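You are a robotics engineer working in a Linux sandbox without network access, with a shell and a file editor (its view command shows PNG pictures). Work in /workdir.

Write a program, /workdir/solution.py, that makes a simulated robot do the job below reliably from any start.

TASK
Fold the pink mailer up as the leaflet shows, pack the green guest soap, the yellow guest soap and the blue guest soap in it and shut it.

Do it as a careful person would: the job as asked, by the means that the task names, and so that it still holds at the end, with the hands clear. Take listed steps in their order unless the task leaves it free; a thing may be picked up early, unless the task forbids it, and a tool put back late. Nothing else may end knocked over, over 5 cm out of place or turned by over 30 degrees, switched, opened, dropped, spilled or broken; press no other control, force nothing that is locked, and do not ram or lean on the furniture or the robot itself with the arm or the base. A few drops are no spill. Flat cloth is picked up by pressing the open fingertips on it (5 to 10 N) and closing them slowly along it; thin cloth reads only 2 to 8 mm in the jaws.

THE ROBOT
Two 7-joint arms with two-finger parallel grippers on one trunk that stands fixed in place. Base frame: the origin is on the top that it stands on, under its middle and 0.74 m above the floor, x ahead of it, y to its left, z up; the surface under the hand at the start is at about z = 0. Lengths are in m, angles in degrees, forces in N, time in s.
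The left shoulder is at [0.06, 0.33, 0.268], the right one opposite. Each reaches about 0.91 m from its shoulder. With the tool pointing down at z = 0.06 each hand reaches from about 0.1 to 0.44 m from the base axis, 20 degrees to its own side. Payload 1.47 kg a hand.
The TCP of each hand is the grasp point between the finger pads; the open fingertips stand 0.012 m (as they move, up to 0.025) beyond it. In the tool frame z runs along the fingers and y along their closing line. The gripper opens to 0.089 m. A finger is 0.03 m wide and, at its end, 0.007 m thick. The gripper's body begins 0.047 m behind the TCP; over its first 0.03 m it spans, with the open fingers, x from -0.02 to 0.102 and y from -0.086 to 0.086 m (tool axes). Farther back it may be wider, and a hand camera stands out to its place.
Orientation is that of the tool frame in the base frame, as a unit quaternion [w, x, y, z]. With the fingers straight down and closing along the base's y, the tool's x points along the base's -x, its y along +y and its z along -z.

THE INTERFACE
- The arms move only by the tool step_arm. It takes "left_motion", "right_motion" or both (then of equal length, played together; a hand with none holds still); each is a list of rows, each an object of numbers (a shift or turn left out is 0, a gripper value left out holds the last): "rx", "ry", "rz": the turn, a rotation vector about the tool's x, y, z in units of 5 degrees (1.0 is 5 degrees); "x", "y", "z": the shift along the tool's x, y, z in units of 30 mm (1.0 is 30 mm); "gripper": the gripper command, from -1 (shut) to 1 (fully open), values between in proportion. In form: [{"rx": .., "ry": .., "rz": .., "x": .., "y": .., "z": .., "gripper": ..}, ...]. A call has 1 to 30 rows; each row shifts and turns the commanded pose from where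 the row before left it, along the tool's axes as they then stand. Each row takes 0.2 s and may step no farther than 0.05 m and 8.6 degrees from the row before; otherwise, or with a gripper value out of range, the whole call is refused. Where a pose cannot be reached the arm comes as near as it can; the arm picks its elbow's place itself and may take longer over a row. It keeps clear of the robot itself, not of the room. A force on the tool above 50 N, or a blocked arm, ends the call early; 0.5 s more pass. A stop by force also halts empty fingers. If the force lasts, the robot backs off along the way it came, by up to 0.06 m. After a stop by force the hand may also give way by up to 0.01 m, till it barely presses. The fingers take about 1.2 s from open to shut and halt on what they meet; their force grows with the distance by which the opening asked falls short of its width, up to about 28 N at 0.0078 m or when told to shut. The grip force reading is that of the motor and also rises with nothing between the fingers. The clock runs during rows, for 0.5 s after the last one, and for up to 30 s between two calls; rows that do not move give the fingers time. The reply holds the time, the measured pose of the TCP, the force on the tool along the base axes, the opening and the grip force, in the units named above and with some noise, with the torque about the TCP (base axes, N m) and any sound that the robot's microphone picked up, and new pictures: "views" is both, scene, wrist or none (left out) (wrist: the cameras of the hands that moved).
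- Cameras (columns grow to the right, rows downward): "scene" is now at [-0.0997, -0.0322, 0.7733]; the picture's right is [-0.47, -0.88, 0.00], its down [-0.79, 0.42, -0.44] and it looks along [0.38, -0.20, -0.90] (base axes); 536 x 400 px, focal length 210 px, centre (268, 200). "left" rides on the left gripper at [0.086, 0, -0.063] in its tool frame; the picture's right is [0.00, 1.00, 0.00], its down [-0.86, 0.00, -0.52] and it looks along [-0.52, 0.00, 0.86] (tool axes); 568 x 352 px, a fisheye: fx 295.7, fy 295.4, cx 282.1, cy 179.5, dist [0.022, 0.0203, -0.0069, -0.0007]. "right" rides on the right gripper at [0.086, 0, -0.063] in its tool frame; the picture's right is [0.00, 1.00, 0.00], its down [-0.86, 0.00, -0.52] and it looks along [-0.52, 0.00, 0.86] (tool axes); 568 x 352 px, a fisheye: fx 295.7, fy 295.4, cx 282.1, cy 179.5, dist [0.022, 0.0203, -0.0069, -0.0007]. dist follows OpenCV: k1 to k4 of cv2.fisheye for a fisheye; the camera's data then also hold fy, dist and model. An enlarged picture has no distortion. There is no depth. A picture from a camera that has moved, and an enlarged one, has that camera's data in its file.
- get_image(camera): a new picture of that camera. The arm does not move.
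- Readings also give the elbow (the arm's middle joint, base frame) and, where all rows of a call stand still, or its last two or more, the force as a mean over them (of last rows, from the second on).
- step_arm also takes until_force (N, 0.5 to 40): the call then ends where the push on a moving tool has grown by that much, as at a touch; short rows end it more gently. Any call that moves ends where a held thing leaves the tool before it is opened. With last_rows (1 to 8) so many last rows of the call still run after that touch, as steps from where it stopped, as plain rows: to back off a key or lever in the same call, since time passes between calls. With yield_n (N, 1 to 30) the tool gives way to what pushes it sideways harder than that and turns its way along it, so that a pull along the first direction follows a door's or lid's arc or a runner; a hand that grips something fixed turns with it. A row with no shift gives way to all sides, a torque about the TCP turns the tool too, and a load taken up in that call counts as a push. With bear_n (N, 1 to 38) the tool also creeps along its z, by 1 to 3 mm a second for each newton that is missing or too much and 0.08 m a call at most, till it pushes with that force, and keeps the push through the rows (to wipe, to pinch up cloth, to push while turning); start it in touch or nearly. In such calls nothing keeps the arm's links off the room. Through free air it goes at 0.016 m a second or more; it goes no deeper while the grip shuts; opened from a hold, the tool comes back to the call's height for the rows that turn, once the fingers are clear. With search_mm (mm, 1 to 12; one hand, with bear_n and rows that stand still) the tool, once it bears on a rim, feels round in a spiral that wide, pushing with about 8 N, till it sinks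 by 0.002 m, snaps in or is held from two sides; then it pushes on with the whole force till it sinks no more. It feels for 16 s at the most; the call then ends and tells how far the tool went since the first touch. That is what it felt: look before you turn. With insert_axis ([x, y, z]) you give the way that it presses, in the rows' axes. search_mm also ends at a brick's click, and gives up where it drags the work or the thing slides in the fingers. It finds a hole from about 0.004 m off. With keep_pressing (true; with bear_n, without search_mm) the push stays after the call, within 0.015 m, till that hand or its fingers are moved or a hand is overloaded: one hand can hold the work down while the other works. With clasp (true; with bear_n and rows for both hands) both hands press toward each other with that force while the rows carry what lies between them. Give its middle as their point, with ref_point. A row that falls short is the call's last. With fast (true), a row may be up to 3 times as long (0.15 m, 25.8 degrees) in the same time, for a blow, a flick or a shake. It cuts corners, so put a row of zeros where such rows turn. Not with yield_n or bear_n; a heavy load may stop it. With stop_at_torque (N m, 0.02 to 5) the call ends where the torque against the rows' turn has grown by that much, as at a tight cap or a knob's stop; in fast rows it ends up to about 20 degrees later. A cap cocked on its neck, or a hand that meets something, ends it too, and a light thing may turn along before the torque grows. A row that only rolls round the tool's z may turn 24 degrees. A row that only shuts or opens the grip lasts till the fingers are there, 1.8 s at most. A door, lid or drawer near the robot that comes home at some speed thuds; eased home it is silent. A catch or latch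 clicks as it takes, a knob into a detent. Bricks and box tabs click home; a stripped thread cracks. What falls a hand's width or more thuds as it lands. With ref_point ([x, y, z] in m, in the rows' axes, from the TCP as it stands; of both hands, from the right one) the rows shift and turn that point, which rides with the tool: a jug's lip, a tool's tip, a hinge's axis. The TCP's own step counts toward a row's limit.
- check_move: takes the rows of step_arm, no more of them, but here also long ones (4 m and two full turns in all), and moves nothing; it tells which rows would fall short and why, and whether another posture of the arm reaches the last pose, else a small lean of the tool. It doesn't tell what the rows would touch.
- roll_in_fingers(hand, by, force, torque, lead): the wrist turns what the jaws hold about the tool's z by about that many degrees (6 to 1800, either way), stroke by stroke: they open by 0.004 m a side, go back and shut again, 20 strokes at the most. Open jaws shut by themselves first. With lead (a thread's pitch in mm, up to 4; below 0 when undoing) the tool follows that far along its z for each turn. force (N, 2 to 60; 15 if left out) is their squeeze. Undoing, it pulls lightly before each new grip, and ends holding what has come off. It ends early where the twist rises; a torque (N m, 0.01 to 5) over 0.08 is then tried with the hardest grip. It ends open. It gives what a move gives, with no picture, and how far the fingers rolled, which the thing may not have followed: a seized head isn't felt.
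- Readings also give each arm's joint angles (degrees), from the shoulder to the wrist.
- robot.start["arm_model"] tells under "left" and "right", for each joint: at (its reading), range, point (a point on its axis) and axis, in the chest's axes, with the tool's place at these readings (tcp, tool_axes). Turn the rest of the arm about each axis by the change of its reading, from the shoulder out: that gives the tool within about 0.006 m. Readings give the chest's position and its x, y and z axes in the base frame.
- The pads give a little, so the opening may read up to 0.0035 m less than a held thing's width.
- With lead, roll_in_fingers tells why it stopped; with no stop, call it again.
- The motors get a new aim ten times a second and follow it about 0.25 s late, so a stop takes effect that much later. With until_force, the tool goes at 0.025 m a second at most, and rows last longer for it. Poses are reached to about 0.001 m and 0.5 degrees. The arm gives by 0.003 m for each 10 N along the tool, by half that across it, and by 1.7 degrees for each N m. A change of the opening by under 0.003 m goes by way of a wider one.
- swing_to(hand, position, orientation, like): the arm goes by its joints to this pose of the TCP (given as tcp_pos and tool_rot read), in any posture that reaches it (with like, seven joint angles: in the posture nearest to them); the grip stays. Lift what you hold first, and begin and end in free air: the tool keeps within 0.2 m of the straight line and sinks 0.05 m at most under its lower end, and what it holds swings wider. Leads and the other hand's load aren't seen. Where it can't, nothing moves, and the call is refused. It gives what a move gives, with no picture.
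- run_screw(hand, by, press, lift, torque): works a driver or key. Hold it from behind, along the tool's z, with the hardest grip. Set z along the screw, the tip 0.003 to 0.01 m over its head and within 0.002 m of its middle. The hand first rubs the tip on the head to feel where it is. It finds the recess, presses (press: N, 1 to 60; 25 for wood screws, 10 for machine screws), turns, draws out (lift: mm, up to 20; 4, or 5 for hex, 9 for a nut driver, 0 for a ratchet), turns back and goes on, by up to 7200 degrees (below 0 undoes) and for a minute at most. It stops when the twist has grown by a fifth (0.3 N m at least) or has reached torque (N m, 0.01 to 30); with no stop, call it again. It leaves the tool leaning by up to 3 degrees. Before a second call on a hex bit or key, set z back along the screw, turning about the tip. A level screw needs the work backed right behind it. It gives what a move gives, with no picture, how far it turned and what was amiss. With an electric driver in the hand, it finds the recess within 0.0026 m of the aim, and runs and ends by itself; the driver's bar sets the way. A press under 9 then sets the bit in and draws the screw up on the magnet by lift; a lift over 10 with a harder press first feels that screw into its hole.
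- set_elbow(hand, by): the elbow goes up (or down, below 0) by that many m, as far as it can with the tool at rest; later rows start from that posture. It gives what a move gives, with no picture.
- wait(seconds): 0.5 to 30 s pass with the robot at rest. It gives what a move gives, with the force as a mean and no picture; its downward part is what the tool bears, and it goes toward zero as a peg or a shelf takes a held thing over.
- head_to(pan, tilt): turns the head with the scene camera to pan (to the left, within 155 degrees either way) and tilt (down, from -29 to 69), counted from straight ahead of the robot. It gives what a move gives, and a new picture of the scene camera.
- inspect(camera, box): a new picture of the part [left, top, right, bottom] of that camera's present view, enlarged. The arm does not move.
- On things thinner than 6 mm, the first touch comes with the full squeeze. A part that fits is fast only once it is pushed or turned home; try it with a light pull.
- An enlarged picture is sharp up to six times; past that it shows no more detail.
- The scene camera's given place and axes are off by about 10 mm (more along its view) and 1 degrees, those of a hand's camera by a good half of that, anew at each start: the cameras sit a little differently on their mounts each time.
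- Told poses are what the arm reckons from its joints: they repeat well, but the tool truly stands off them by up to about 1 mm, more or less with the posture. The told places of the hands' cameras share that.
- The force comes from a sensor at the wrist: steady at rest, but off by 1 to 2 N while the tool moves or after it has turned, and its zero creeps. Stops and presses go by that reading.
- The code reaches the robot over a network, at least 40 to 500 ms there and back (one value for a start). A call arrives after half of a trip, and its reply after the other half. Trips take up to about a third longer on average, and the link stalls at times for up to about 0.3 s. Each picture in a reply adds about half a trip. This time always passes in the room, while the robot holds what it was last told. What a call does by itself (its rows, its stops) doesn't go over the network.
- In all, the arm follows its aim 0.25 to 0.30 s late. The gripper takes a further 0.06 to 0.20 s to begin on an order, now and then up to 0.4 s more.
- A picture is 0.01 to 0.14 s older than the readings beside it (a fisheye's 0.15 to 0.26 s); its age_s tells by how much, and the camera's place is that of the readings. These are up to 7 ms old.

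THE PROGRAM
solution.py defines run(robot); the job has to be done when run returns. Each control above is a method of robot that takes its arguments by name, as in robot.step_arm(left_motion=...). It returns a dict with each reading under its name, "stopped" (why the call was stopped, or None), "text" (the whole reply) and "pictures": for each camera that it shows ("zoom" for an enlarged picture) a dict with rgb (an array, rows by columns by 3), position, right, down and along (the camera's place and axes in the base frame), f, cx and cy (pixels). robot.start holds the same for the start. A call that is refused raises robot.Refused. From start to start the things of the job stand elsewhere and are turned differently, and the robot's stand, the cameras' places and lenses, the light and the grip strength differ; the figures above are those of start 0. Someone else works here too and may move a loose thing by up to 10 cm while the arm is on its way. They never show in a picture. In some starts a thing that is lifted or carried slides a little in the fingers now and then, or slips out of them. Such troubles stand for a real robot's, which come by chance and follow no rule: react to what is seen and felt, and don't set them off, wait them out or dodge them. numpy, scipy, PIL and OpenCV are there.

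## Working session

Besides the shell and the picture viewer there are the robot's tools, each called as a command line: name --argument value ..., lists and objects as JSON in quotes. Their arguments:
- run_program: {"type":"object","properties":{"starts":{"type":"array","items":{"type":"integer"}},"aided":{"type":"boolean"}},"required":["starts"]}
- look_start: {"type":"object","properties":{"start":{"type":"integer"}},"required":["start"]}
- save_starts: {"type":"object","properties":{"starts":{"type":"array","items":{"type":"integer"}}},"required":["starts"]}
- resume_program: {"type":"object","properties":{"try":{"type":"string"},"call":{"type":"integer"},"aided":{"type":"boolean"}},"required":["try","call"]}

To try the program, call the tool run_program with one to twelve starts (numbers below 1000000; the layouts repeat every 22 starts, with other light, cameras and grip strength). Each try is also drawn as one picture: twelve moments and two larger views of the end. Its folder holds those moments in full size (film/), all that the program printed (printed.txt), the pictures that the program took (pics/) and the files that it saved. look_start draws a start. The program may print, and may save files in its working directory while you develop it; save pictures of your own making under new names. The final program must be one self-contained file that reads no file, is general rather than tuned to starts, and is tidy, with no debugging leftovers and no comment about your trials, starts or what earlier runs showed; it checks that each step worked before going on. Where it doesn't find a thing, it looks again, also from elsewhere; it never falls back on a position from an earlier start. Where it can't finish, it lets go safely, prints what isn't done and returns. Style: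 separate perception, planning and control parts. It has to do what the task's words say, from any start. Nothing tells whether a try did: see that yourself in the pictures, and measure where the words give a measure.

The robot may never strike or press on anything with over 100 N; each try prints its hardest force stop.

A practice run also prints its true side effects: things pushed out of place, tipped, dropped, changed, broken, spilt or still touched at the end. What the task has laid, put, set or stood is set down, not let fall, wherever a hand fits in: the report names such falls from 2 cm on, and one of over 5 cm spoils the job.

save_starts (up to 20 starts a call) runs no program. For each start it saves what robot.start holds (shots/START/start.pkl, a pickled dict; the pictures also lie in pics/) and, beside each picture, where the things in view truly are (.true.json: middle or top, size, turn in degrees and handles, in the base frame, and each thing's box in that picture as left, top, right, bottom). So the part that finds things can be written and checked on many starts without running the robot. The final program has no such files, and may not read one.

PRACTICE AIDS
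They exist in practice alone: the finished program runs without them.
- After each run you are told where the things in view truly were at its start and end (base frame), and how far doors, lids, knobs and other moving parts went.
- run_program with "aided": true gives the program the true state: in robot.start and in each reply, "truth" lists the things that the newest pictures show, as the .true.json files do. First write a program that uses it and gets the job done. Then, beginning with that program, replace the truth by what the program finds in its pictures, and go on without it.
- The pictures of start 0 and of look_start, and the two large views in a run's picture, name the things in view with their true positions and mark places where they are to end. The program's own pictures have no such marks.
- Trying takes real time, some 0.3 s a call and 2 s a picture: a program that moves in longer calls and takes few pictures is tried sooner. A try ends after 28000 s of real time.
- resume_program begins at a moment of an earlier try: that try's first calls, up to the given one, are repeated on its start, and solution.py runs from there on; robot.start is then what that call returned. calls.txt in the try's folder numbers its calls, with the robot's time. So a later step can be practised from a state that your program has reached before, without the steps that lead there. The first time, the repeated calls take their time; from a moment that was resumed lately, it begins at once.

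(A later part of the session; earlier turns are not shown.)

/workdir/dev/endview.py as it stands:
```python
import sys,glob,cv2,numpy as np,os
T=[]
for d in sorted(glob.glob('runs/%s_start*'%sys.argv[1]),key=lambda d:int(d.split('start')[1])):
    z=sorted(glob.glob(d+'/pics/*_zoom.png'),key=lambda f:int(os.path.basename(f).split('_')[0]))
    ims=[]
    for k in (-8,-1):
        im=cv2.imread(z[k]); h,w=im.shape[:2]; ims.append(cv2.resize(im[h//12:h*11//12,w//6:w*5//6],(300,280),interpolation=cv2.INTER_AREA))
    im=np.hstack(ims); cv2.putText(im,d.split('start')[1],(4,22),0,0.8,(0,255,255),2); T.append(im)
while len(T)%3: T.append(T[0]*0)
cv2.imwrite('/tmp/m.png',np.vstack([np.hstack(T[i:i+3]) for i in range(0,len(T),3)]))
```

run_program --starts '[56,62,1046,1000,1054,1040]'

```text
start 56: the program ran to its end; ended at 2179 s after 936 calls; force stops 0; side effects: none; picture: runs/114_start56/film.png
truly, at the start (base frame, m): pink mailer middle [0.155, 0.151, 0.002], turned -59.0 degrees; green guest soap middle [0.233, 0.556, 0.01], turned -136.0 degrees; pink mailer inside top [0.159, 0.153, 0.003], turned -59.0 degrees; yellow guest soap middle [0.13, 0.664, 0.01], turned 79.0 degrees; blue guest soap middle [0.348, -0.021, 0.01], turned -76.0 degrees; mailer leaflet middle [0.511, 0.195, 0.133], turned -91.0 degrees; pink mailer right lid wing middle [0.346, 0.138, 0.002], turned to 0.0 degrees (shut 90.0, open 0.0); pink mailer right back ear middle [0.284, 0.087, 0.002], turned to 0.0 degrees (shut 90.0, open 0.0); pink mailer right inner wall middle [0.254, -0.01, 0.002], turned to 0.0 degrees (shut 90.0, open 0.0); pink mailer right wall top middle [0.239, 0.015, 0.002], turned to 0.0 degrees (shut 90.0, open 0.0); pink mailer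 right outer wall middle [0.223, 0.04, 0.002], turned to -0.0 degrees (shut 90.0, open 0.0); pink mailer tuck flap middle [0.349, 0.27, 0.002], turned to -0.0 degrees (shut 90.0, open 0.0); pink mailer lid middle [0.287, 0.232, 0.002], turned to -0.0 degrees (shut 90.0, open 0.0); pink mailer back wall middle [0.222, 0.192, 0.002], turned to -0.0 degrees (shut 90.0, open 0.0); pink mailer right front ear middle [0.154, 0.007, 0.002], turned to -0.0 degrees (shut 90.0, open 0.0); coffee soap bar middle [0.378, 0.63, 0.029], turned -92.0 degrees
truly, at the end (base frame, m): pink mailer middle [0.286, 0.149, 0.002], turned -89.0 degrees; pink mailer left wall top middle [0.285, 0.249, 0.055], turned to 85.4 degrees (shut 90.0, open 0.0); pink mailer lid middle [0.286, 0.149, 0.053], turned to 90.6 degrees (shut 90.0, open 0.0); pink mailer left lid wing middle [0.285, 0.239, 0.034], turned to 93.9 degrees (shut 90.0, open 0.0); pink mailer left inner wall middle [0.285, 0.245, 0.029], turned to 93.8 degrees (shut 90.0, open 0.0); pink mailer left outer wall middle [0.285, 0.252, 0.028], turned to 89.5 degrees (shut 90.0, open 0.0); pink mailer back wall middle [0.337, 0.149, 0.028], turned to 91.4 degrees (shut 90.0, open 0.0); mailer leaflet middle [0.511, 0.195, 0.133], turned -91.0 degrees; pink mailer tuck flap middle [0.237, 0.148, 0.028], turned to 88.9 degrees (shut 90.0, open 0.0); pink mailer front wall middle [0.234, 0.148, 0.028], turned to 89.0 degrees (shut 90.0, open 0.0); pink mailer right wall top middle [0.287, 0.049, 0.055], turned to 88.5 degrees (shut 90.0, open 0.0); pink mailer right lid wing middle [0.287, 0.058, 0.034], turned to 93.9 degrees (shut 90.0, open 0.0); pink mailer right inner wall middle [0.287, 0.052, 0.029], turned to 90.7 degrees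 (shut 90.0, open 0.0); pink mailer right outer wall middle [0.287, 0.045, 0.028], turned to 89.5 degrees (shut 90.0, open 0.0); pink mailer right front ear middle [0.258, 0.048, 0.027], turned to 89.8 degrees (shut 90.0, open 0.0)
truly, parts that move: pink mailer right lid wing turns from 90 (shut) to 0 (open) degrees: 0 at the start, 0 to 162.5 on the way, 93.9 at the end; pink mailer right back ear turns from 90 (shut) to 0 (open) degrees: 0 at the start, -24.9 to 165.8 on the way, 89.4 at the end; pink mailer right inner wall turns from 90 (shut) to 0 (open) degrees: 0 at the start, 0 to 107.2 on the way, 90.7 at the end; pink mailer right wall top turns from 90 (shut) to 0 (open) degrees: 0 at the start, -0.4 to 97.5 on the way, 88.5 at the end; pink mailer right outer wall turns from 90 (shut) to 0 (open) degrees: -0 at the start, -0 to 90.7 on the way, 89.5 at the end; pink mailer tuck flap turns from 90 (shut) to 0 (open) degrees: -0 at the start, -0.4 to 116.3 on the way, 88.9 at the end; pink mailer lid turns from 90 (shut) to 0 (open) degrees: -0 at the start, -0 to 90.7 on the way, 90.6 at the end; pink mailer back wall turns from 90 (shut) to 0 (open) degrees: -0 at the start, -0 to 146.6 on the way, 91.4 at the end
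pack one: stopped in row 12 (left hand): the held thing left the tool; the commanded pose is now the measured one
pack one: the fingers did not close on the soap
The mailer is folded, packed and shut.

start 62: the program ran to its end; ended at 2108 s after 873 calls; force stops 0; side effects: none; picture: runs/114_start62/film.png
truly, at the start (base frame, m): pink mailer middle [0.125, 0.064, 0.002], turned -83.0 degrees; green guest soap middle [0.159, 0.512, 0.01], turned -73.0 degrees; pink mailer inside top [0.129, 0.065, 0.003], turned -83.0 degrees; yellow guest soap middle [0.05, 0.492, 0.01], turned -137.0 degrees; blue guest soap middle [0.275, -0.238, 0.01], turned -85.0 degrees; mailer leaflet middle [0.493, 0.171, 0.133], turned -97.0 degrees; pink mailer tuck flap middle [0.35, 0.091, 0.002], turned to -0.0 degrees (shut 90.0, open 0.0); pink mailer right lid wing middle [0.292, -0.028, 0.002], turned to 0.0 degrees (shut 90.0, open 0.0); pink mailer lid middle [0.278, 0.082, 0.002], turned to 0.0 degrees (shut 90.0, open 0.0); pink mailer left lid wing middle [0.266, 0.193, 0.002], turned to 0.0 degrees (shut 90.0, open 0.0); pink mailer back wall middle [0.202, 0.073, 0.002], turned to 0.0 degrees (shut 90.0, open 0.0); pink mailer right back ear middle [0.215, -0.048, 0.002], turned to 0.0 degrees (shut 90.0, open 0.0); pink mailer left back ear middle [0.187, 0.194, 0.002], turned to 0.0 degrees (shut 90.0, open 0.0); pink mailer right outer wall middle [0.14, -0.065, 0.002], turned to -0.0 degrees (shut 90.0, open 0.0); pink mailer right wall top middle [0.143, -0.095, 0.002], turned to -0.0 degrees (shut 90.0, open 0.0); pink mailer right inner wall middle [0.147, -0.123, 0.002], turned to -0.0 degrees (shut 90.0, open 0.0)
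truly, at the end (base frame, m): pink mailer middle [0.287, 0.147, 0.002], turned -90.0 degrees; pink mailer left wall top middle [0.287, 0.247, 0.055], turned to 87.6 degrees (shut 90.0, open 0.0); pink mailer lid middle [0.287, 0.147, 0.053], turned to 90.3 degrees (shut 90.0, open 0.0); pink mailer left lid wing middle [0.287, 0.237, 0.034], turned to 95.3 degrees (shut 90.0, open 0.0); pink mailer left inner wall middle [0.287, 0.244, 0.029], turned to 91.6 degrees (shut 90.0, open 0.0); pink mailer left outer wall middle [0.287, 0.251, 0.028], turned to 89.5 degrees (shut 90.0, open 0.0); mailer leaflet middle [0.493, 0.171, 0.133], turned -97.0 degrees; pink mailer back wall middle [0.338, 0.147, 0.028], turned to 91.4 degrees (shut 90.0, open 0.0); pink mailer tuck flap middle [0.238, 0.147, 0.028], turned to 89.2 degrees (shut 90.0, open 0.0); pink mailer front wall middle [0.235, 0.147, 0.028], turned to 88.4 degrees (shut 90.0, open 0.0); pink mailer right wall top middle [0.287, 0.047, 0.055], turned to 86.0 degrees (shut 90.0, open 0.0); pink mailer right lid wing middle [0.287, 0.057, 0.034], turned to 94.5 degrees (shut 90.0, open 0.0); pink mailer right inner wall middle [0.287, 0.051, 0.029], turned to 93.2 degrees (shut 90.0, open 0.0); pink mailer right outer wall middle [0.287, 0.044, 0.028], turned to 89.5 degrees (shut 90.0, open 0.0); pink mailer right front ear middle [0.257, 0.047, 0.027], turned to 89.6 degrees (shut 90.0, open 0.0); coffee soap bar middle [0.378, 0.53, 0.029], turned -92.0 degrees
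truly, parts that move: pink mailer tuck flap turns from 90 (shut) to 0 (open) degrees: -0 at the start, -0.2 to 114.1 on the way, 89.2 at the end; pink mailer right lid wing turns from 90 (shut) to 0 (open) degrees: 0 at the start, 0 to 162.8 on the way, 94.5 at the end; pink mailer lid turns from 90 (shut) to 0 (open) degrees: 0 at the start, 0 to 90.4 on the way, 90.3 at the end; pink mailer left lid wing turns from 90 (shut) to 0 (open) degrees: 0 at the start, 0 to 162.7 on the way, 95.3 at the end; pink mailer back wall turns from 90 (shut) to 0 (open) degrees: 0 at the start, 0 to 145.9 on the way, 91.4 at the end; pink mailer right back ear turns from 90 (shut) to 0 (open) degrees: 0 at the start, -23 to 166.2 on the way, 89.4 at the end; pink mailer left back ear turns from 90 (shut) to 0 (open) degrees: 0 at the start, -23 to 168.5 on the way, 89.7 at the end; pink mailer right outer wall turns from 90 (shut) to 0 (open) degrees: -0 at the start, -0 to 90.8 on the way, 89.5 at the end
park one: stopped in row 11 (right hand): the held thing left the tool; the commanded pose is now the measured one
The mailer is folded, packed and shut.

start 1046: the program ran to its end; ended at 2197 s after 843 calls; force stops 0; side effects: none; picture: runs/114_start1046/film.png
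truly, at the start (base frame, m): pink mailer middle [0.155, 0.151, 0.002], turned -59.0 degrees; green guest soap middle [0.233, 0.556, 0.01], turned -136.0 degrees; pink mailer inside top [0.159, 0.153, 0.003], turned -59.0 degrees; yellow guest soap middle [0.13, 0.664, 0.01], turned 79.0 degrees; blue guest soap middle [0.348, -0.021, 0.01], turned -76.0 degrees; mailer leaflet middle [0.511, 0.195, 0.133], turned -91.0 degrees; pink mailer right lid wing middle [0.346, 0.138, 0.002], turned to 0.0 degrees (shut 90.0, open 0.0); pink mailer right back ear middle [0.284, 0.087, 0.002], turned to 0.0 degrees (shut 90.0, open 0.0); pink mailer tuck flap middle [0.349, 0.27, 0.002], turned to -0.0 degrees (shut 90.0, open 0.0); pink mailer right inner wall middle [0.254, -0.01, 0.002], turned to 0.0 degrees (shut 90.0, open 0.0); pink mailer lid middle [0.287, 0.232, 0.002], turned to -0.0 degrees (shut 90.0, open 0.0); pink mailer right wall top middle [0.239, 0.015, 0.002], turned to 0.0 degrees (shut 90.0, open 0.0); pink mailer right outer wall middle [0.223, 0.04, 0.002], turned to -0.0 degrees (shut 90.0, open 0.0); pink mailer back wall middle [0.222, 0.192, 0.002], turned to -0.0 degrees (shut 90.0, open 0.0); coffee soap bar middle [0.378, 0.63, 0.029], turned -92.0 degrees; pink mailer right front ear middle [0.154, 0.007, 0.002], turned to -0.0 degrees (shut 90.0, open 0.0)
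truly, at the end (base frame, m): pink mailer middle [0.286, 0.146, 0.002], turned -89.0 degrees; pink mailer left wall top middle [0.284, 0.246, 0.055], turned to 84.3 degrees (shut 90.0, open 0.0); pink mailer lid middle [0.286, 0.146, 0.052], turned to 91.0 degrees (shut 90.0, open 0.0); pink mailer left lid wing middle [0.285, 0.238, 0.033], turned to 90.1 degrees (shut 90.0, open 0.0); pink mailer left inner wall middle [0.284, 0.243, 0.03], turned to 94.9 degrees (shut 90.0, open 0.0); pink mailer left outer wall middle [0.284, 0.25, 0.028], turned to 89.5 degrees (shut 90.0, open 0.0); mailer leaflet middle [0.511, 0.195, 0.133], turned -91.0 degrees; pink mailer back wall middle [0.336, 0.147, 0.028], turned to 91.4 degrees (shut 90.0, open 0.0); pink mailer tuck flap middle [0.237, 0.145, 0.027], turned to 88.5 degrees (shut 90.0, open 0.0); pink mailer front wall middle [0.233, 0.145, 0.028], turned to 88.4 degrees (shut 90.0, open 0.0); pink mailer right wall top middle [0.287, 0.046, 0.055], turned to 87.5 degrees (shut 90.0, open 0.0); pink mailer right lid wing middle [0.287, 0.055, 0.033], turned to 93.9 degrees (shut 90.0, open 0.0); pink mailer right inner wall middle [0.287, 0.05, 0.029], turned to 91.7 degrees (shut 90.0, open 0.0); pink mailer right outer wall middle [0.287, 0.043, 0.028], turned to 89.5 degrees (shut 90.0, open 0.0); pink mailer right front ear middle [0.257, 0.046, 0.027], turned to 89.8 degrees (shut 90.0, open 0.0)
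truly, parts that move: pink mailer right lid wing turns from 90 (shut) to 0 (open) degrees: 0 at the start, 0 to 163.3 on the way, 93.9 at the end; pink mailer right back ear turns from 90 (shut) to 0 (open) degrees: 0 at the start, -25.4 to 165.2 on the way, 89.4 at the end; pink mailer tuck flap turns from 90 (shut) to 0 (open) degrees: -0 at the start, -0.3 to 115.7 on the way, 88.5 at the end; pink mailer right inner wall turns from 90 (shut) to 0 (open) degrees: 0 at the start, 0 to 108.3 on the way, 91.7 at the end; pink mailer lid turns from 90 (shut) to 0 (open) degrees: -0 at the start, -0 to 91.1 on the way, 91 at the end; pink mailer right wall top turns from 90 (shut) to 0 (open) degrees: 0 at the start, -0.4 to 93.9 on the way, 87.5 at the end; pink mailer right outer wall turns from 90 (shut) to 0 (open) degrees: -0 at the start, -0 to 90.6 on the way, 89.5 at the end; pink mailer back wall turns from 90 (shut) to 0 (open) degrees: -0 at the start, -0 to 146.7 on the way, 91.4 at the end
The mailer is folded, packed and shut.

start 1000: the program ran to its end; ended at 2015 s after 869 calls; force stops 0; side effects: none; picture: runs/114_start1000/film.png
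truly, at the start (base frame, m): pink mailer middle [0.134, -0.137, 0.002], turned -95.0 degrees; green guest soap middle [0.299, 0.117, 0.01], turned -168.0 degrees; pink mailer inside top [0.138, -0.137, 0.003], turned -95.0 degrees; yellow guest soap middle [0.096, 0.17, 0.01], turned -83.0 degrees; blue guest soap middle [0.257, -0.416, 0.01], turned -81.0 degrees; mailer leaflet middle [0.491, -0.228, 0.133], turned -89.0 degrees; pink mailer tuck flap middle [0.361, -0.156, 0.002], turned to -0.0 degrees (shut 90.0, open 0.0); pink mailer left lid wing middle [0.299, -0.04, 0.002], turned to 0.0 degrees (shut 90.0, open 0.0); coffee soap bar middle [0.378, 0.23, 0.029], turned -92.0 degrees; pink mailer lid middle [0.288, -0.15, 0.002], turned to -0.0 degrees (shut 90.0, open 0.0); pink mailer left back ear middle [0.221, -0.022, 0.002], turned to 0.0 degrees (shut 90.0, open 0.0); pink mailer right lid wing middle [0.279, -0.261, 0.002], turned to 0.0 degrees (shut 90.0, open 0.0); pink mailer back wall middle [0.212, -0.144, 0.002], turned to -0.0 degrees (shut 90.0, open 0.0)
truly, at the end (base frame, m): pink mailer middle [0.286, -0.145, 0.002], turned -91.0 degrees; pink mailer right wall top middle [0.285, -0.245, 0.055], turned to 86.1 degrees (shut 90.0, open 0.0); pink mailer lid middle [0.286, -0.145, 0.053], turned to 90.4 degrees (shut 90.0, open 0.0); pink mailer right lid wing middle [0.285, -0.236, 0.034], turned to 94.3 degrees (shut 90.0, open 0.0); pink mailer right inner wall middle [0.285, -0.242, 0.029], turned to 93.1 degrees (shut 90.0, open 0.0); pink mailer right outer wall middle [0.285, -0.249, 0.028], turned to 89.5 degrees (shut 90.0, open 0.0); mailer leaflet middle [0.491, -0.228, 0.133], turned -89.0 degrees; coffee soap bar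 middle [0.378, 0.23, 0.029], turned -92.0 degrees; pink mailer back wall middle [0.337, -0.146, 0.028], turned to 91.4 degrees (shut 90.0, open 0.0); pink mailer tuck flap middle [0.237, -0.145, 0.028], turned to 89.1 degrees (shut 90.0, open 0.0); pink mailer front wall middle [0.234, -0.145, 0.028], turned to 89.0 degrees (shut 90.0, open 0.0); pink mailer left wall top middle [0.287, -0.045, 0.055], turned to 86.4 degrees (shut 90.0, open 0.0); pink mailer left lid wing middle [0.287, -0.054, 0.034], turned to 91.2 degrees (shut 90.0, open 0.0); pink mailer left inner wall middle [0.287, -0.049, 0.029], turned to 92.8 degrees (shut 90.0, open 0.0); pink mailer left outer wall middle [0.287, -0.042, 0.028], turned to 89.5 degrees (shut 90.0, open 0.0); pink mailer left front ear middle [0.258, -0.045, 0.027], turned to 89.8 degrees (shut 90.0, open 0.0)
truly, parts that move: pink mailer tuck flap turns from 90 (shut) to 0 (open) degrees: -0 at the start, -0.3 to 115.9 on the way, 89.1 at the end; pink mailer left lid wing turns from 90 (shut) to 0 (open) degrees: 0 at the start, 0 to 162.4 on the way, 91.2 at the end; pink mailer lid turns from 90 (shut) to 0 (open) degrees: -0 at the start, -0 to 90.5 on the way, 90.4 at the end; pink mailer left back ear turns from 90 (shut) to 0 (open) degrees: 0 at the start, -27.8 to 165.9 on the way, 89.4 at the end; pink mailer right lid wing turns from 90 (shut) to 0 (open) degrees: 0 at the start, 0 to 161.5 on the way, 94.3 at the end; pink mailer back wall turns from 90 (shut) to 0 (open) degrees: -0 at the start, -0 to 147.7 on the way, 91.4 at the end; pink mailer right back ear turns from 90 (shut) to 0 (open) degrees: 0 at the start, -13.3 to 169.1 on the way, 89.8 at the end; pink mailer right wall top turns from 90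 (shut) to 0 (open) degrees: 0 at the start, 0 to 97.5 on the way, 86.1 at the end
pack one: the fingers did not close on the soap
The mailer is folded, packed and shut.

start 1054: the program ran to its end; ended at 2042 s after 881 calls; force stops 0; side effects: none; picture: runs/114_start1054/film.png
truly, at the start (base frame, m): pink mailer middle [0.134, 0.133, 0.002], turned -98.0 degrees; green guest soap middle [0.178, 0.525, 0.01], turned -72.0 degrees; pink mailer inside top [0.138, 0.132, 0.003], turned -98.0 degrees; yellow guest soap middle [0.289, 0.393, 0.01], turned 166.0 degrees; blue guest soap middle [0.284, -0.109, 0.01], turned 164.0 degrees; mailer leaflet middle [0.494, 0.103, 0.133], turned -91.0 degrees; pink mailer tuck flap middle [0.36, 0.102, 0.002], turned to -0.0 degrees (shut 90.0, open 0.0); pink mailer lid middle [0.287, 0.112, 0.002], turned to -0.0 degrees (shut 90.0, open 0.0); pink mailer right lid wing middle [0.273, 0.002, 0.002], turned to 0.0 degrees (shut 90.0, open 0.0); pink mailer left lid wing middle [0.303, 0.222, 0.002], turned to 0.0 degrees (shut 90.0, open 0.0); pink mailer back wall middle [0.212, 0.122, 0.002], turned to -0.0 degrees (shut 90.0, open 0.0); pink mailer right back ear middle [0.194, 0.001, 0.002], turned to 0.0 degrees (shut 90.0, open 0.0); pink mailer left back ear middle [0.227, 0.244, 0.002], turned to 0.0 degrees (shut 90.0, open 0.0); pink mailer right outer wall middle [0.117, 0.004, 0.002], turned to -0.0 degrees (shut 90.0, open 0.0); pink mailer right wall top middle [0.113, -0.026, 0.002], turned to 0.0 degrees (shut 90.0, open 0.0); pink mailer right inner wall middle [0.109, -0.054, 0.002], turned to 0.0 degrees (shut 90.0, open 0.0)
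truly, at the end (base frame, m): pink mailer middle [0.286, 0.147, 0.002], turned -90.0 degrees; pink mailer left wall top middle [0.286, 0.247, 0.055], turned to 89.1 degrees (shut 90.0, open 0.0); pink mailer lid middle [0.286, 0.147, 0.053], turned to 90.7 degrees (shut 90.0, open 0.0); pink mailer left lid wing middle [0.286, 0.237, 0.034], turned to 95.7 degrees (shut 90.0, open 0.0); pink mailer left inner wall middle [0.286, 0.243, 0.029], turned to 90.1 degrees (shut 90.0, open 0.0); pink mailer left outer wall middle [0.286, 0.251, 0.028], turned to 89.5 degrees (shut 90.0, open 0.0); pink mailer back wall middle [0.336, 0.147, 0.028], turned to 91.4 degrees (shut 90.0, open 0.0); pink mailer tuck flap middle [0.237, 0.147, 0.028], turned to 88.9 degrees (shut 90.0, open 0.0); pink mailer front wall middle [0.234, 0.147, 0.028], turned to 89.0 degrees (shut 90.0, open 0.0); mailer leaflet middle [0.494, 0.103, 0.133], turned -91.0 degrees; pink mailer right wall top middle [0.285, 0.047, 0.055], turned to 86.7 degrees (shut 90.0, open 0.0); pink mailer right lid wing middle [0.286, 0.057, 0.034], turned to 95.0 degrees (shut 90.0, open 0.0); pink mailer right inner wall middle [0.285, 0.051, 0.029], turned to 92.5 degrees (shut 90.0, open 0.0); pink mailer right outer wall middle [0.285, 0.043, 0.028], turned to 89.5 degrees (shut 90.0, open 0.0); pink mailer right front ear middle [0.256, 0.047, 0.027], turned to 89.9 degrees (shut 90.0, open 0.0); coffee soap bar middle [0.378, 0.53, 0.029], turned -92.0 degrees
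truly, parts that move: pink mailer tuck flap turns from 90 (shut) to 0 (open) degrees: -0 at the start, -0.2 to 115.6 on the way, 88.9 at the end; pink mailer lid turns from 90 (shut) to 0 (open) degrees: -0 at the start, -0 to 90.7 on the way, 90.7 at the end; pink mailer right lid wing turns from 90 (shut) to 0 (open) degrees: 0 at the start, 0 to 162.3 on the way, 95 at the end; pink mailer left lid wing turns from 90 (shut) to 0 (open) degrees: 0 at the start, 0 to 163.6 on the way, 95.7 at the end; pink mailer back wall turns from 90 (shut) to 0 (open) degrees: -0 at the start, -0 to 145.7 on the way, 91.4 at the end; pink mailer right back ear turns from 90 (shut) to 0 (open) degrees: 0 at the start, -22.5 to 167.1 on the way, 89.4 at the end; pink mailer left back ear turns from 90 (shut) to 0 (open) degrees: 0 at the start, -22.5 to 171.6 on the way, 89.7 at the end; pink mailer right outer wall turns from 90 (shut) to 0 (open) degrees: -0 at the start, -0.1 to 90.8 on the way, 89.5 at the end
park one: stopped in row 24 (right hand): the held thing left the tool; the commanded pose is now the measured one
pack one: stopped in row 28 (left hand): the held thing left the tool; the commanded pose is now the measured one
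The mailer is folded, packed and shut.

start 1040: the program ran to its end; ended at 2303 s after 854 calls; force stops 0; side effects: none; picture: runs/114_start1040/film.png
truly, at the start (base frame, m): pink mailer middle [0.114, 0.103, 0.002], turned -91.0 degrees; green guest soap middle [0.22, 0.372, 0.01], turned -147.0 degrees; pink mailer inside top [0.118, 0.103, 0.003], turned -91.0 degrees; yellow guest soap middle [0.107, 0.474, 0.01], turned -109.0 degrees; blue guest soap middle [0.333, -0.16, 0.01], turned 132.0 degrees; mailer leaflet middle [0.476, 0.197, 0.133], turned -96.0 degrees; pink mailer tuck flap middle [0.341, 0.1, 0.002], turned to -0.0 degrees (shut 90.0, open 0.0); pink mailer right lid wing middle [0.267, -0.01, 0.002], turned to 0.0 degrees (shut 90.0, open 0.0); pink mailer lid middle [0.268, 0.101, 0.002], turned to -0.0 degrees (shut 90.0, open 0.0); pink mailer left lid wing middle [0.271, 0.212, 0.002], turned to 0.0 degrees (shut 90.0, open 0.0); pink mailer right back ear middle [0.188, -0.02, 0.002], turned to 0.0 degrees (shut 90.0, open 0.0); pink mailer back wall middle [0.192, 0.102, 0.002], turned to -0.0 degrees (shut 90.0, open 0.0); pink mailer left back ear middle [0.192, 0.224, 0.002], turned to 0.0 degrees (shut 90.0, open 0.0)
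truly, at the end (base frame, m): pink mailer middle [0.285, 0.146, 0.002], turned -90.0 degrees; pink mailer left wall top middle [0.284, 0.246, 0.055], turned to 84.7 degrees (shut 90.0, open 0.0); pink mailer lid middle [0.285, 0.146, 0.053], turned to 90.6 degrees (shut 90.0, open 0.0); pink mailer left lid wing middle [0.285, 0.236, 0.034], turned to 96.9 degrees (shut 90.0, open 0.0); mailer leaflet middle [0.476, 0.197, 0.133], turned -96.0 degrees; pink mailer left inner wall middle [0.284, 0.242, 0.029], turned to 94.5 degrees (shut 90.0, open 0.0); pink mailer left outer wall middle [0.284, 0.25, 0.028], turned to 89.5 degrees (shut 90.0, open 0.0); pink mailer back wall middle [0.336, 0.146, 0.028], turned to 91.4 degrees (shut 90.0, open 0.0); pink mailer tuck flap middle [0.236, 0.146, 0.028], turned to 89.0 degrees (shut 90.0, open 0.0); pink mailer front wall middle [0.233, 0.146, 0.028], turned to 88.5 degrees (shut 90.0, open 0.0); pink mailer right wall top middle [0.286, 0.046, 0.055], turned to 87.0 degrees (shut 90.0, open 0.0); pink mailer right lid wing middle [0.286, 0.056, 0.034], turned to 96.2 degrees (shut 90.0, open 0.0); pink mailer right inner wall middle [0.286, 0.05, 0.029], turned to 92.2 degrees (shut 90.0, open 0.0); pink mailer right outer wall middle [0.286, 0.043, 0.028], turned to 89.5 degrees (shut 90.0, open 0.0); pink mailer right front ear middle [0.256, 0.046, 0.027], turned to 89.8 degrees (shut 90.0, open 0.0); coffee soap bar middle [0.378, 0.53, 0.029], turned -92.0 degrees
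truly, parts that move: pink mailer tuck flap turns from 90 (shut) to 0 (open) degrees: -0 at the start, -0.1 to 116.4 on the way, 89 at the end; pink mailer right lid wing turns from 90 (shut) to 0 (open) degrees: 0 at the start, 0 to 164 on the way, 96.2 at the end; pink mailer lid turns from 90 (shut) to 0 (open) degrees: -0 at the start, -0 to 90.6 on the way, 90.6 at the end; pink mailer left lid wing turns from 90 (shut) to 0 (open) degrees: 0 at the start, 0 to 164.8 on the way, 96.9 at the end; pink mailer right back ear turns from 90 (shut) to 0 (open) degrees: 0 at the start, -22.3 to 164.6 on the way, 89.4 at the end; pink mailer back wall turns from 90 (shut) to 0 (open) degrees: -0 at the start, -0 to 145.6 on the way, 91.4 at the end; pink mailer left back ear turns from 90 (shut) to 0 (open) degrees: 0 at the start, -22.3 to 165.9 on the way, 89.5 at the end; pink mailer left inner wall turns from 90 (shut) to 0 (open) degrees: 0 at the start, 0 to 108.9 on the way, 94.5 at the end
The mailer is folded, packed and shut.
```

```bash
cd /workdir && python3 dev/endview.py 114
```

```text
(no output)
```

View /tmp/m.png

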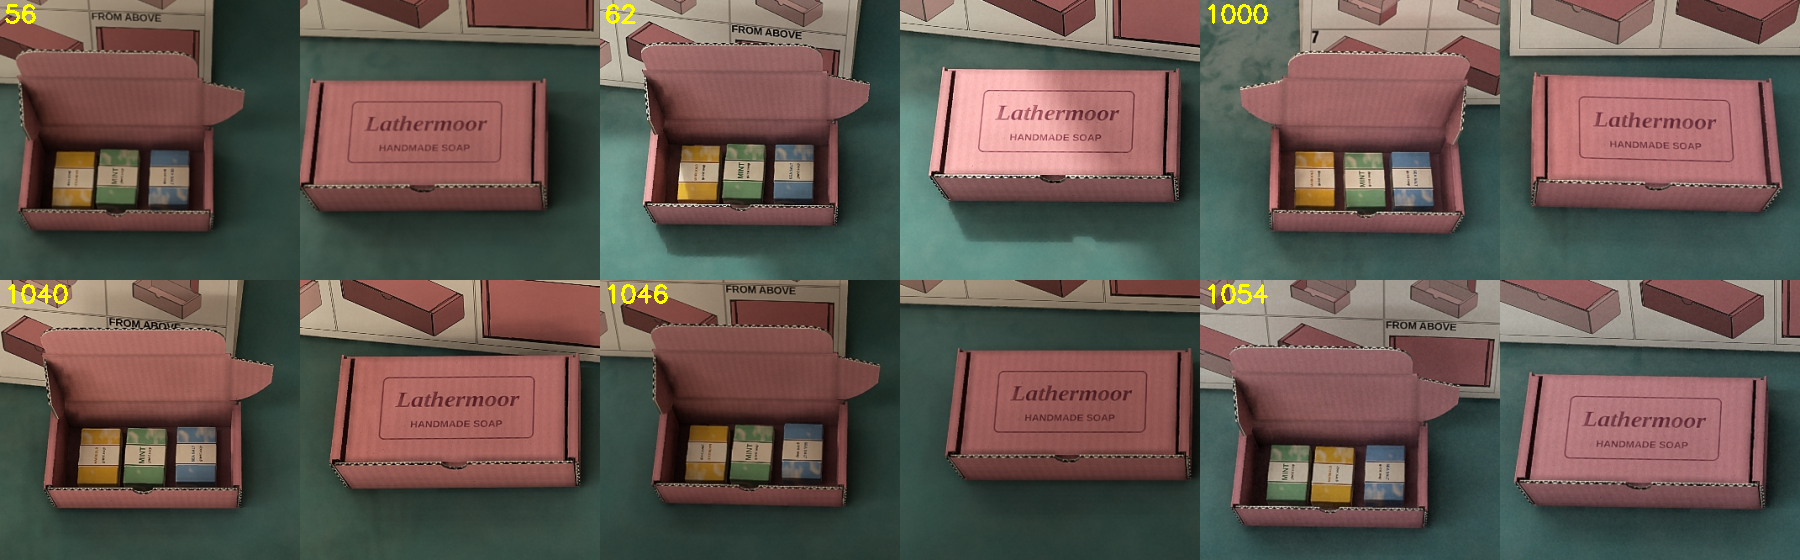

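run_program --starts '[66,67,68,69,70,71,72,73,74,75,76,77]'

```text
start 66: the program ran to its end; ended at 2035 s after 889 calls; force stops 0; side effects: none; picture: runs/115_start66/film.png
truly, at the start (base frame, m): pink mailer middle [0.106, -0.16, 0.002], turned -77.0 degrees; green guest soap middle [0.14, 0.206, 0.01], turned 92.0 degrees; pink mailer inside top [0.11, -0.159, 0.003], turned -77.0 degrees; yellow guest soap middle [0.283, 0.079, 0.01], turned 18.0 degrees; blue guest soap middle [0.159, -0.508, 0.01], turned 170.0 degrees; mailer leaflet middle [0.506, -0.253, 0.133], turned -82.0 degrees; pink mailer tuck flap middle [0.328, -0.11, 0.002], turned to -0.0 degrees (shut 90.0, open 0.0); pink mailer left lid wing middle [0.233, -0.018, 0.002], turned to 0.0 degrees (shut 90.0, open 0.0); pink mailer lid middle [0.257, -0.126, 0.002], turned to -0.0 degrees (shut 90.0, open 0.0); coffee soap bar middle [0.378, 0.23, 0.029], turned -92.0 degrees; pink mailer right lid wing middle [0.282, -0.234, 0.002], turned to 0.0 degrees (shut 90.0, open 0.0); pink mailer back wall middle [0.182, -0.143, 0.002], turned to -0.0 degrees (shut 90.0, open 0.0); pink mailer left back ear middle [0.154, -0.024, 0.002], turned to 0.0 degrees (shut 90.0, open 0.0); pink mailer right inner wall middle [0.147, -0.344, 0.002], turned to 0.0 degrees (shut 90.0, open 0.0); pink mailer right back ear middle [0.207, -0.262, 0.002], turned to 0.0 degrees (shut 90.0, open 0.0); pink mailer right wall top middle [0.141, -0.316, 0.002], turned to 0.0 degrees (shut 90.0, open 0.0)
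truly, at the end (base frame, m): pink mailer middle [0.286, -0.147, 0.002], turned -91.0 degrees; pink mailer right wall top middle [0.285, -0.248, 0.055], turned to 86.7 degrees (shut 90.0, open 0.0); pink mailer lid middle [0.286, -0.147, 0.053], turned to 90.2 degrees (shut 90.0, open 0.0); pink mailer right lid wing middle [0.285, -0.238, 0.034], turned to 94.9 degrees (shut 90.0, open 0.0); pink mailer right inner wall middle [0.285, -0.244, 0.029], turned to 92.5 degrees (shut 90.0, open 0.0); pink mailer right outer wall middle [0.285, -0.251, 0.028], turned to 89.5 degrees (shut 90.0, open 0.0); coffee soap bar middle [0.378, 0.23, 0.029], turned -92.0 degrees; mailer leaflet middle [0.506, -0.253, 0.133], turned -82.0 degrees; pink mailer back wall middle [0.337, -0.148, 0.028], turned to 91.4 degrees (shut 90.0, open 0.0); pink mailer tuck flap middle [0.237, -0.147, 0.028], turned to 89.3 degrees (shut 90.0, open 0.0); pink mailer front wall middle [0.234, -0.147, 0.028], turned to 88.6 degrees (shut 90.0, open 0.0); pink mailer left wall top middle [0.287, -0.047, 0.055], turned to 86.9 degrees (shut 90.0, open 0.0); pink mailer left lid wing middle [0.287, -0.057, 0.034], turned to 94.5 degrees (shut 90.0, open 0.0); pink mailer left inner wall middle [0.287, -0.051, 0.029], turned to 92.3 degrees (shut 90.0, open 0.0); pink mailer left outer wall middle [0.287, -0.044, 0.028], turned to 89.5 degrees (shut 90.0, open 0.0); pink mailer left front ear middle [0.257, -0.047, 0.027], turned to 89.8 degrees (shut 90.0, open 0.0)
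truly, parts that move: pink mailer tuck flap turns from 90 (shut) to 0 (open) degrees: -0 at the start, -0.2 to 116.2 on the way, 89.3 at the end; pink mailer left lid wing turns from 90 (shut) to 0 (open) degrees: 0 at the start, 0 to 163 on the way, 94.5 at the end; pink mailer lid turns from 90 (shut) to 0 (open) degrees: -0 at the start, -0 to 90.3 on the way, 90.2 at the end; pink mailer right lid wing turns from 90 (shut) to 0 (open) degrees: 0 at the start, 0 to 162.6 on the way, 94.9 at the end; pink mailer back wall turns from 90 (shut) to 0 (open) degrees: -0 at the start, -0 to 145.9 on the way, 91.4 at the end; pink mailer left back ear turns from 90 (shut) to 0 (open) degrees: 0 at the start, -23.2 to 164.9 on the way, 89.4 at the end; pink mailer right inner wall turns from 90 (shut) to 0 (open) degrees: 0 at the start, 0 to 107.7 on the way, 92.5 at the end; pink mailer right back ear turns from 90 (shut) to 0 (open) degrees: 0 at the start, -10.3 to 167.4 on the way, 89.7 at the end
park one: stopped in row 10 (left hand): the held thing left the tool; the commanded pose is now the measured one
The mailer is folded, packed and shut.

start 67: the program ran to its end; ended at 1995 s after 894 calls; force stops 0; side effects: none; picture: runs/115_start67/film.png
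truly, at the start (base frame, m): pink mailer middle [0.142, -0.132, 0.002], turned -84.0 degrees; green guest soap middle [0.297, 0.123, 0.01], turned 48.0 degrees; pink mailer inside top [0.146, -0.131, 0.003], turned -84.0 degrees; yellow guest soap middle [0.017, 0.218, 0.01], turned 141.0 degrees; blue guest soap middle [0.25, -0.337, 0.01], turned -127.0 degrees; mailer leaflet middle [0.519, -0.049, 0.133], turned -94.0 degrees; pink mailer tuck flap middle [0.369, -0.109, 0.002], turned to -0.0 degrees (shut 90.0, open 0.0); pink mailer right lid wing middle [0.308, -0.227, 0.002], turned to 0.0 degrees (shut 90.0, open 0.0); pink mailer left lid wing middle [0.286, -0.006, 0.002], turned to 0.0 degrees (shut 90.0, open 0.0); pink mailer right back ear middle [0.231, -0.246, 0.002], turned to 0.0 degrees (shut 90.0, open 0.0); pink mailer lid middle [0.296, -0.116, 0.002], turned to -0.0 degrees (shut 90.0, open 0.0); pink mailer right inner wall middle [0.161, -0.319, 0.002], turned to 0.0 degrees (shut 90.0, open 0.0); pink mailer right wall top middle [0.158, -0.291, 0.002], turned to 0.0 degrees (shut 90.0, open 0.0); pink mailer left back ear middle [0.207, -0.002, 0.002], turned to 0.0 degrees (shut 90.0, open 0.0); coffee soap bar middle [0.378, 0.28, 0.029], turned -92.0 degrees; pink mailer right outer wall middle [0.155, -0.261, 0.002], turned to -0.0 degrees (shut 90.0, open 0.0)
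truly, at the end (base frame, m): pink mailer middle [0.287, -0.149, 0.002], turned -90.0 degrees; pink mailer right wall top middle [0.287, -0.249, 0.055], turned to 85.9 degrees (shut 90.0, open 0.0); pink mailer lid middle [0.288, -0.149, 0.053], turned to 89.8 degrees (shut 90.0, open 0.0); pink mailer right lid wing middle [0.287, -0.239, 0.034], turned to 95.8 degrees (shut 90.0, open 0.0); pink mailer right inner wall middle [0.287, -0.245, 0.029], turned to 93.3 degrees (shut 90.0, open 0.0); pink mailer right outer wall middle [0.287, -0.252, 0.028], turned to 89.5 degrees (shut 90.0, open 0.0); coffee soap bar middle [0.378, 0.28, 0.029], turned -92.0 degrees; pink mailer back wall middle [0.338, -0.149, 0.028], turned to 91.4 degrees (shut 90.0, open 0.0); pink mailer tuck flap middle [0.238, -0.148, 0.029], turned to 89.7 degrees (shut 90.0, open 0.0); pink mailer front wall middle [0.235, -0.148, 0.028], turned to 89.0 degrees (shut 90.0, open 0.0); pink mailer left wall top middle [0.288, -0.048, 0.055], turned to 86.6 degrees (shut 90.0, open 0.0); pink mailer left lid wing middle [0.288, -0.058, 0.034], turned to 92.7 degrees (shut 90.0, open 0.0); pink mailer left inner wall middle [0.288, -0.052, 0.029], turned to 92.6 degrees (shut 90.0, open 0.0); pink mailer left outer wall middle [0.288, -0.045, 0.028], turned to 89.5 degrees (shut 90.0, open 0.0); pink mailer left front ear middle [0.258, -0.049, 0.027], turned to 89.9 degrees (shut 90.0, open 0.0); mailer leaflet middle [0.519, -0.049, 0.133], turned -94.0 degrees
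truly, parts that move: pink mailer tuck flap turns from 90 (shut) to 0 (open) degrees: -0 at the start, -0.3 to 117.3 on the way, 89.7 at the end; pink mailer right lid wing turns from 90 (shut) to 0 (open) degrees: 0 at the start, 0 to 164.4 on the way, 95.8 at the end; pink mailer left lid wing turns from 90 (shut) to 0 (open) degrees: 0 at the start, 0 to 162.5 on the way, 92.7 at the end; pink mailer right back ear turns from 90 (shut) to 0 (open) degrees: 0 at the start, -23.2 to 169.3 on the way, 89.6 at the end; pink mailer lid turns from 90 (shut) to 0 (open) degrees: -0 at the start, -0 to 89.9 on the way, 89.8 at the end; pink mailer right inner wall turns from 90 (shut) to 0 (open) degrees: 0 at the start, 0 to 108.2 on the way, 93.3 at the end; pink mailer right wall top turns from 90 (shut) to 0 (open) degrees: 0 at the start, 0 to 96 on the way, 85.9 at the end; pink mailer left back ear turns from 90 (shut) to 0 (open) degrees: 0 at the start, -23.2 to 166.1 on the way, 89.4 at the end
The mailer is folded, packed and shut.

start 68: the program ran to its end; ended at 2096 s after 917 calls; force stops 3, the hardest at 50 N; side effects: none; picture: runs/115_start68/film.png
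truly, at the start (base frame, m): pink mailer middle [0.126, -0.131, 0.002], turned -96.0 degrees; green guest soap middle [0.252, 0.125, 0.01], turned -144.0 degrees; pink mailer inside top [0.13, -0.131, 0.003], turned -96.0 degrees; yellow guest soap middle [0.136, 0.158, 0.01], turned -82.0 degrees; blue guest soap middle [0.264, -0.462, 0.01], turned 91.0 degrees; mailer leaflet middle [0.496, -0.241, 0.133], turned -100.0 degrees; pink mailer left lid wing middle [0.292, -0.036, 0.002], turned to 0.0 degrees (shut 90.0, open 0.0); pink mailer tuck flap middle [0.352, -0.154, 0.002], turned to -0.0 degrees (shut 90.0, open 0.0); pink mailer lid middle [0.279, -0.147, 0.002], turned to -0.0 degrees (shut 90.0, open 0.0); pink mailer left back ear middle [0.215, -0.017, 0.002], turned to 0.0 degrees (shut 90.0, open 0.0); pink mailer back wall middle [0.203, -0.139, 0.002], turned to -0.0 degrees (shut 90.0, open 0.0); coffee soap bar middle [0.378, 0.23, 0.029], turned -92.0 degrees; pink mailer left outer wall middle [0.139, -0.002, 0.002], turned to -0.0 degrees (shut 90.0, open 0.0); pink mailer right lid wing middle [0.269, -0.257, 0.002], turned to 0.0 degrees (shut 90.0, open 0.0); pink mailer left wall top middle [0.142, 0.028, 0.002], turned to -0.0 degrees (shut 90.0, open 0.0); pink mailer left inner wall middle [0.145, 0.057, 0.002], turned to 0.0 degrees (shut 90.0, open 0.0)
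truly, at the end (base frame, m): pink mailer middle [0.29, -0.154, 0.002], turned -92.0 degrees; pink mailer right wall top middle [0.288, -0.254, 0.055], turned to 85.5 degrees (shut 90.0, open 0.0); pink mailer lid middle [0.292, -0.154, 0.052], turned to 92.7 degrees (shut 90.0, open 0.0); pink mailer right lid wing middle [0.29, -0.244, 0.033], turned to 95.7 degrees (shut 90.0, open 0.0); pink mailer right inner wall middle [0.288, -0.25, 0.029], turned to 93.7 degrees (shut 90.0, open 0.0); pink mailer right outer wall middle [0.287, -0.257, 0.028], turned to 89.5 degrees (shut 90.0, open 0.0); mailer leaflet middle [0.496, -0.241, 0.133], turned -100.0 degrees; coffee soap bar middle [0.378, 0.23, 0.029], turned -92.0 degrees; pink mailer back wall middle [0.342, -0.155, 0.028], turned to 89.7 degrees (shut 90.0, open 0.0); pink mailer tuck flap middle [0.242, -0.152, 0.027], turned to 86.6 degrees (shut 90.0, open 0.0); pink mailer front wall middle [0.238, -0.152, 0.028], turned to 88.8 degrees (shut 90.0, open 0.0); pink mailer left wall top middle [0.293, -0.054, 0.055], turned to 87.1 degrees (shut 90.0, open 0.0); pink mailer left lid wing middle [0.295, -0.063, 0.033], turned to 93.7 degrees (shut 90.0, open 0.0); pink mailer left inner wall middle [0.293, -0.057, 0.029], turned to 92.1 degrees (shut 90.0, open 0.0); pink mailer left outer wall middle [0.293, -0.05, 0.028], turned to 89.5 degrees (shut 90.0, open 0.0); pink mailer left front ear middle [0.263, -0.053, 0.027], turned to 89.5 degrees (shut 90.0, open 0.0)
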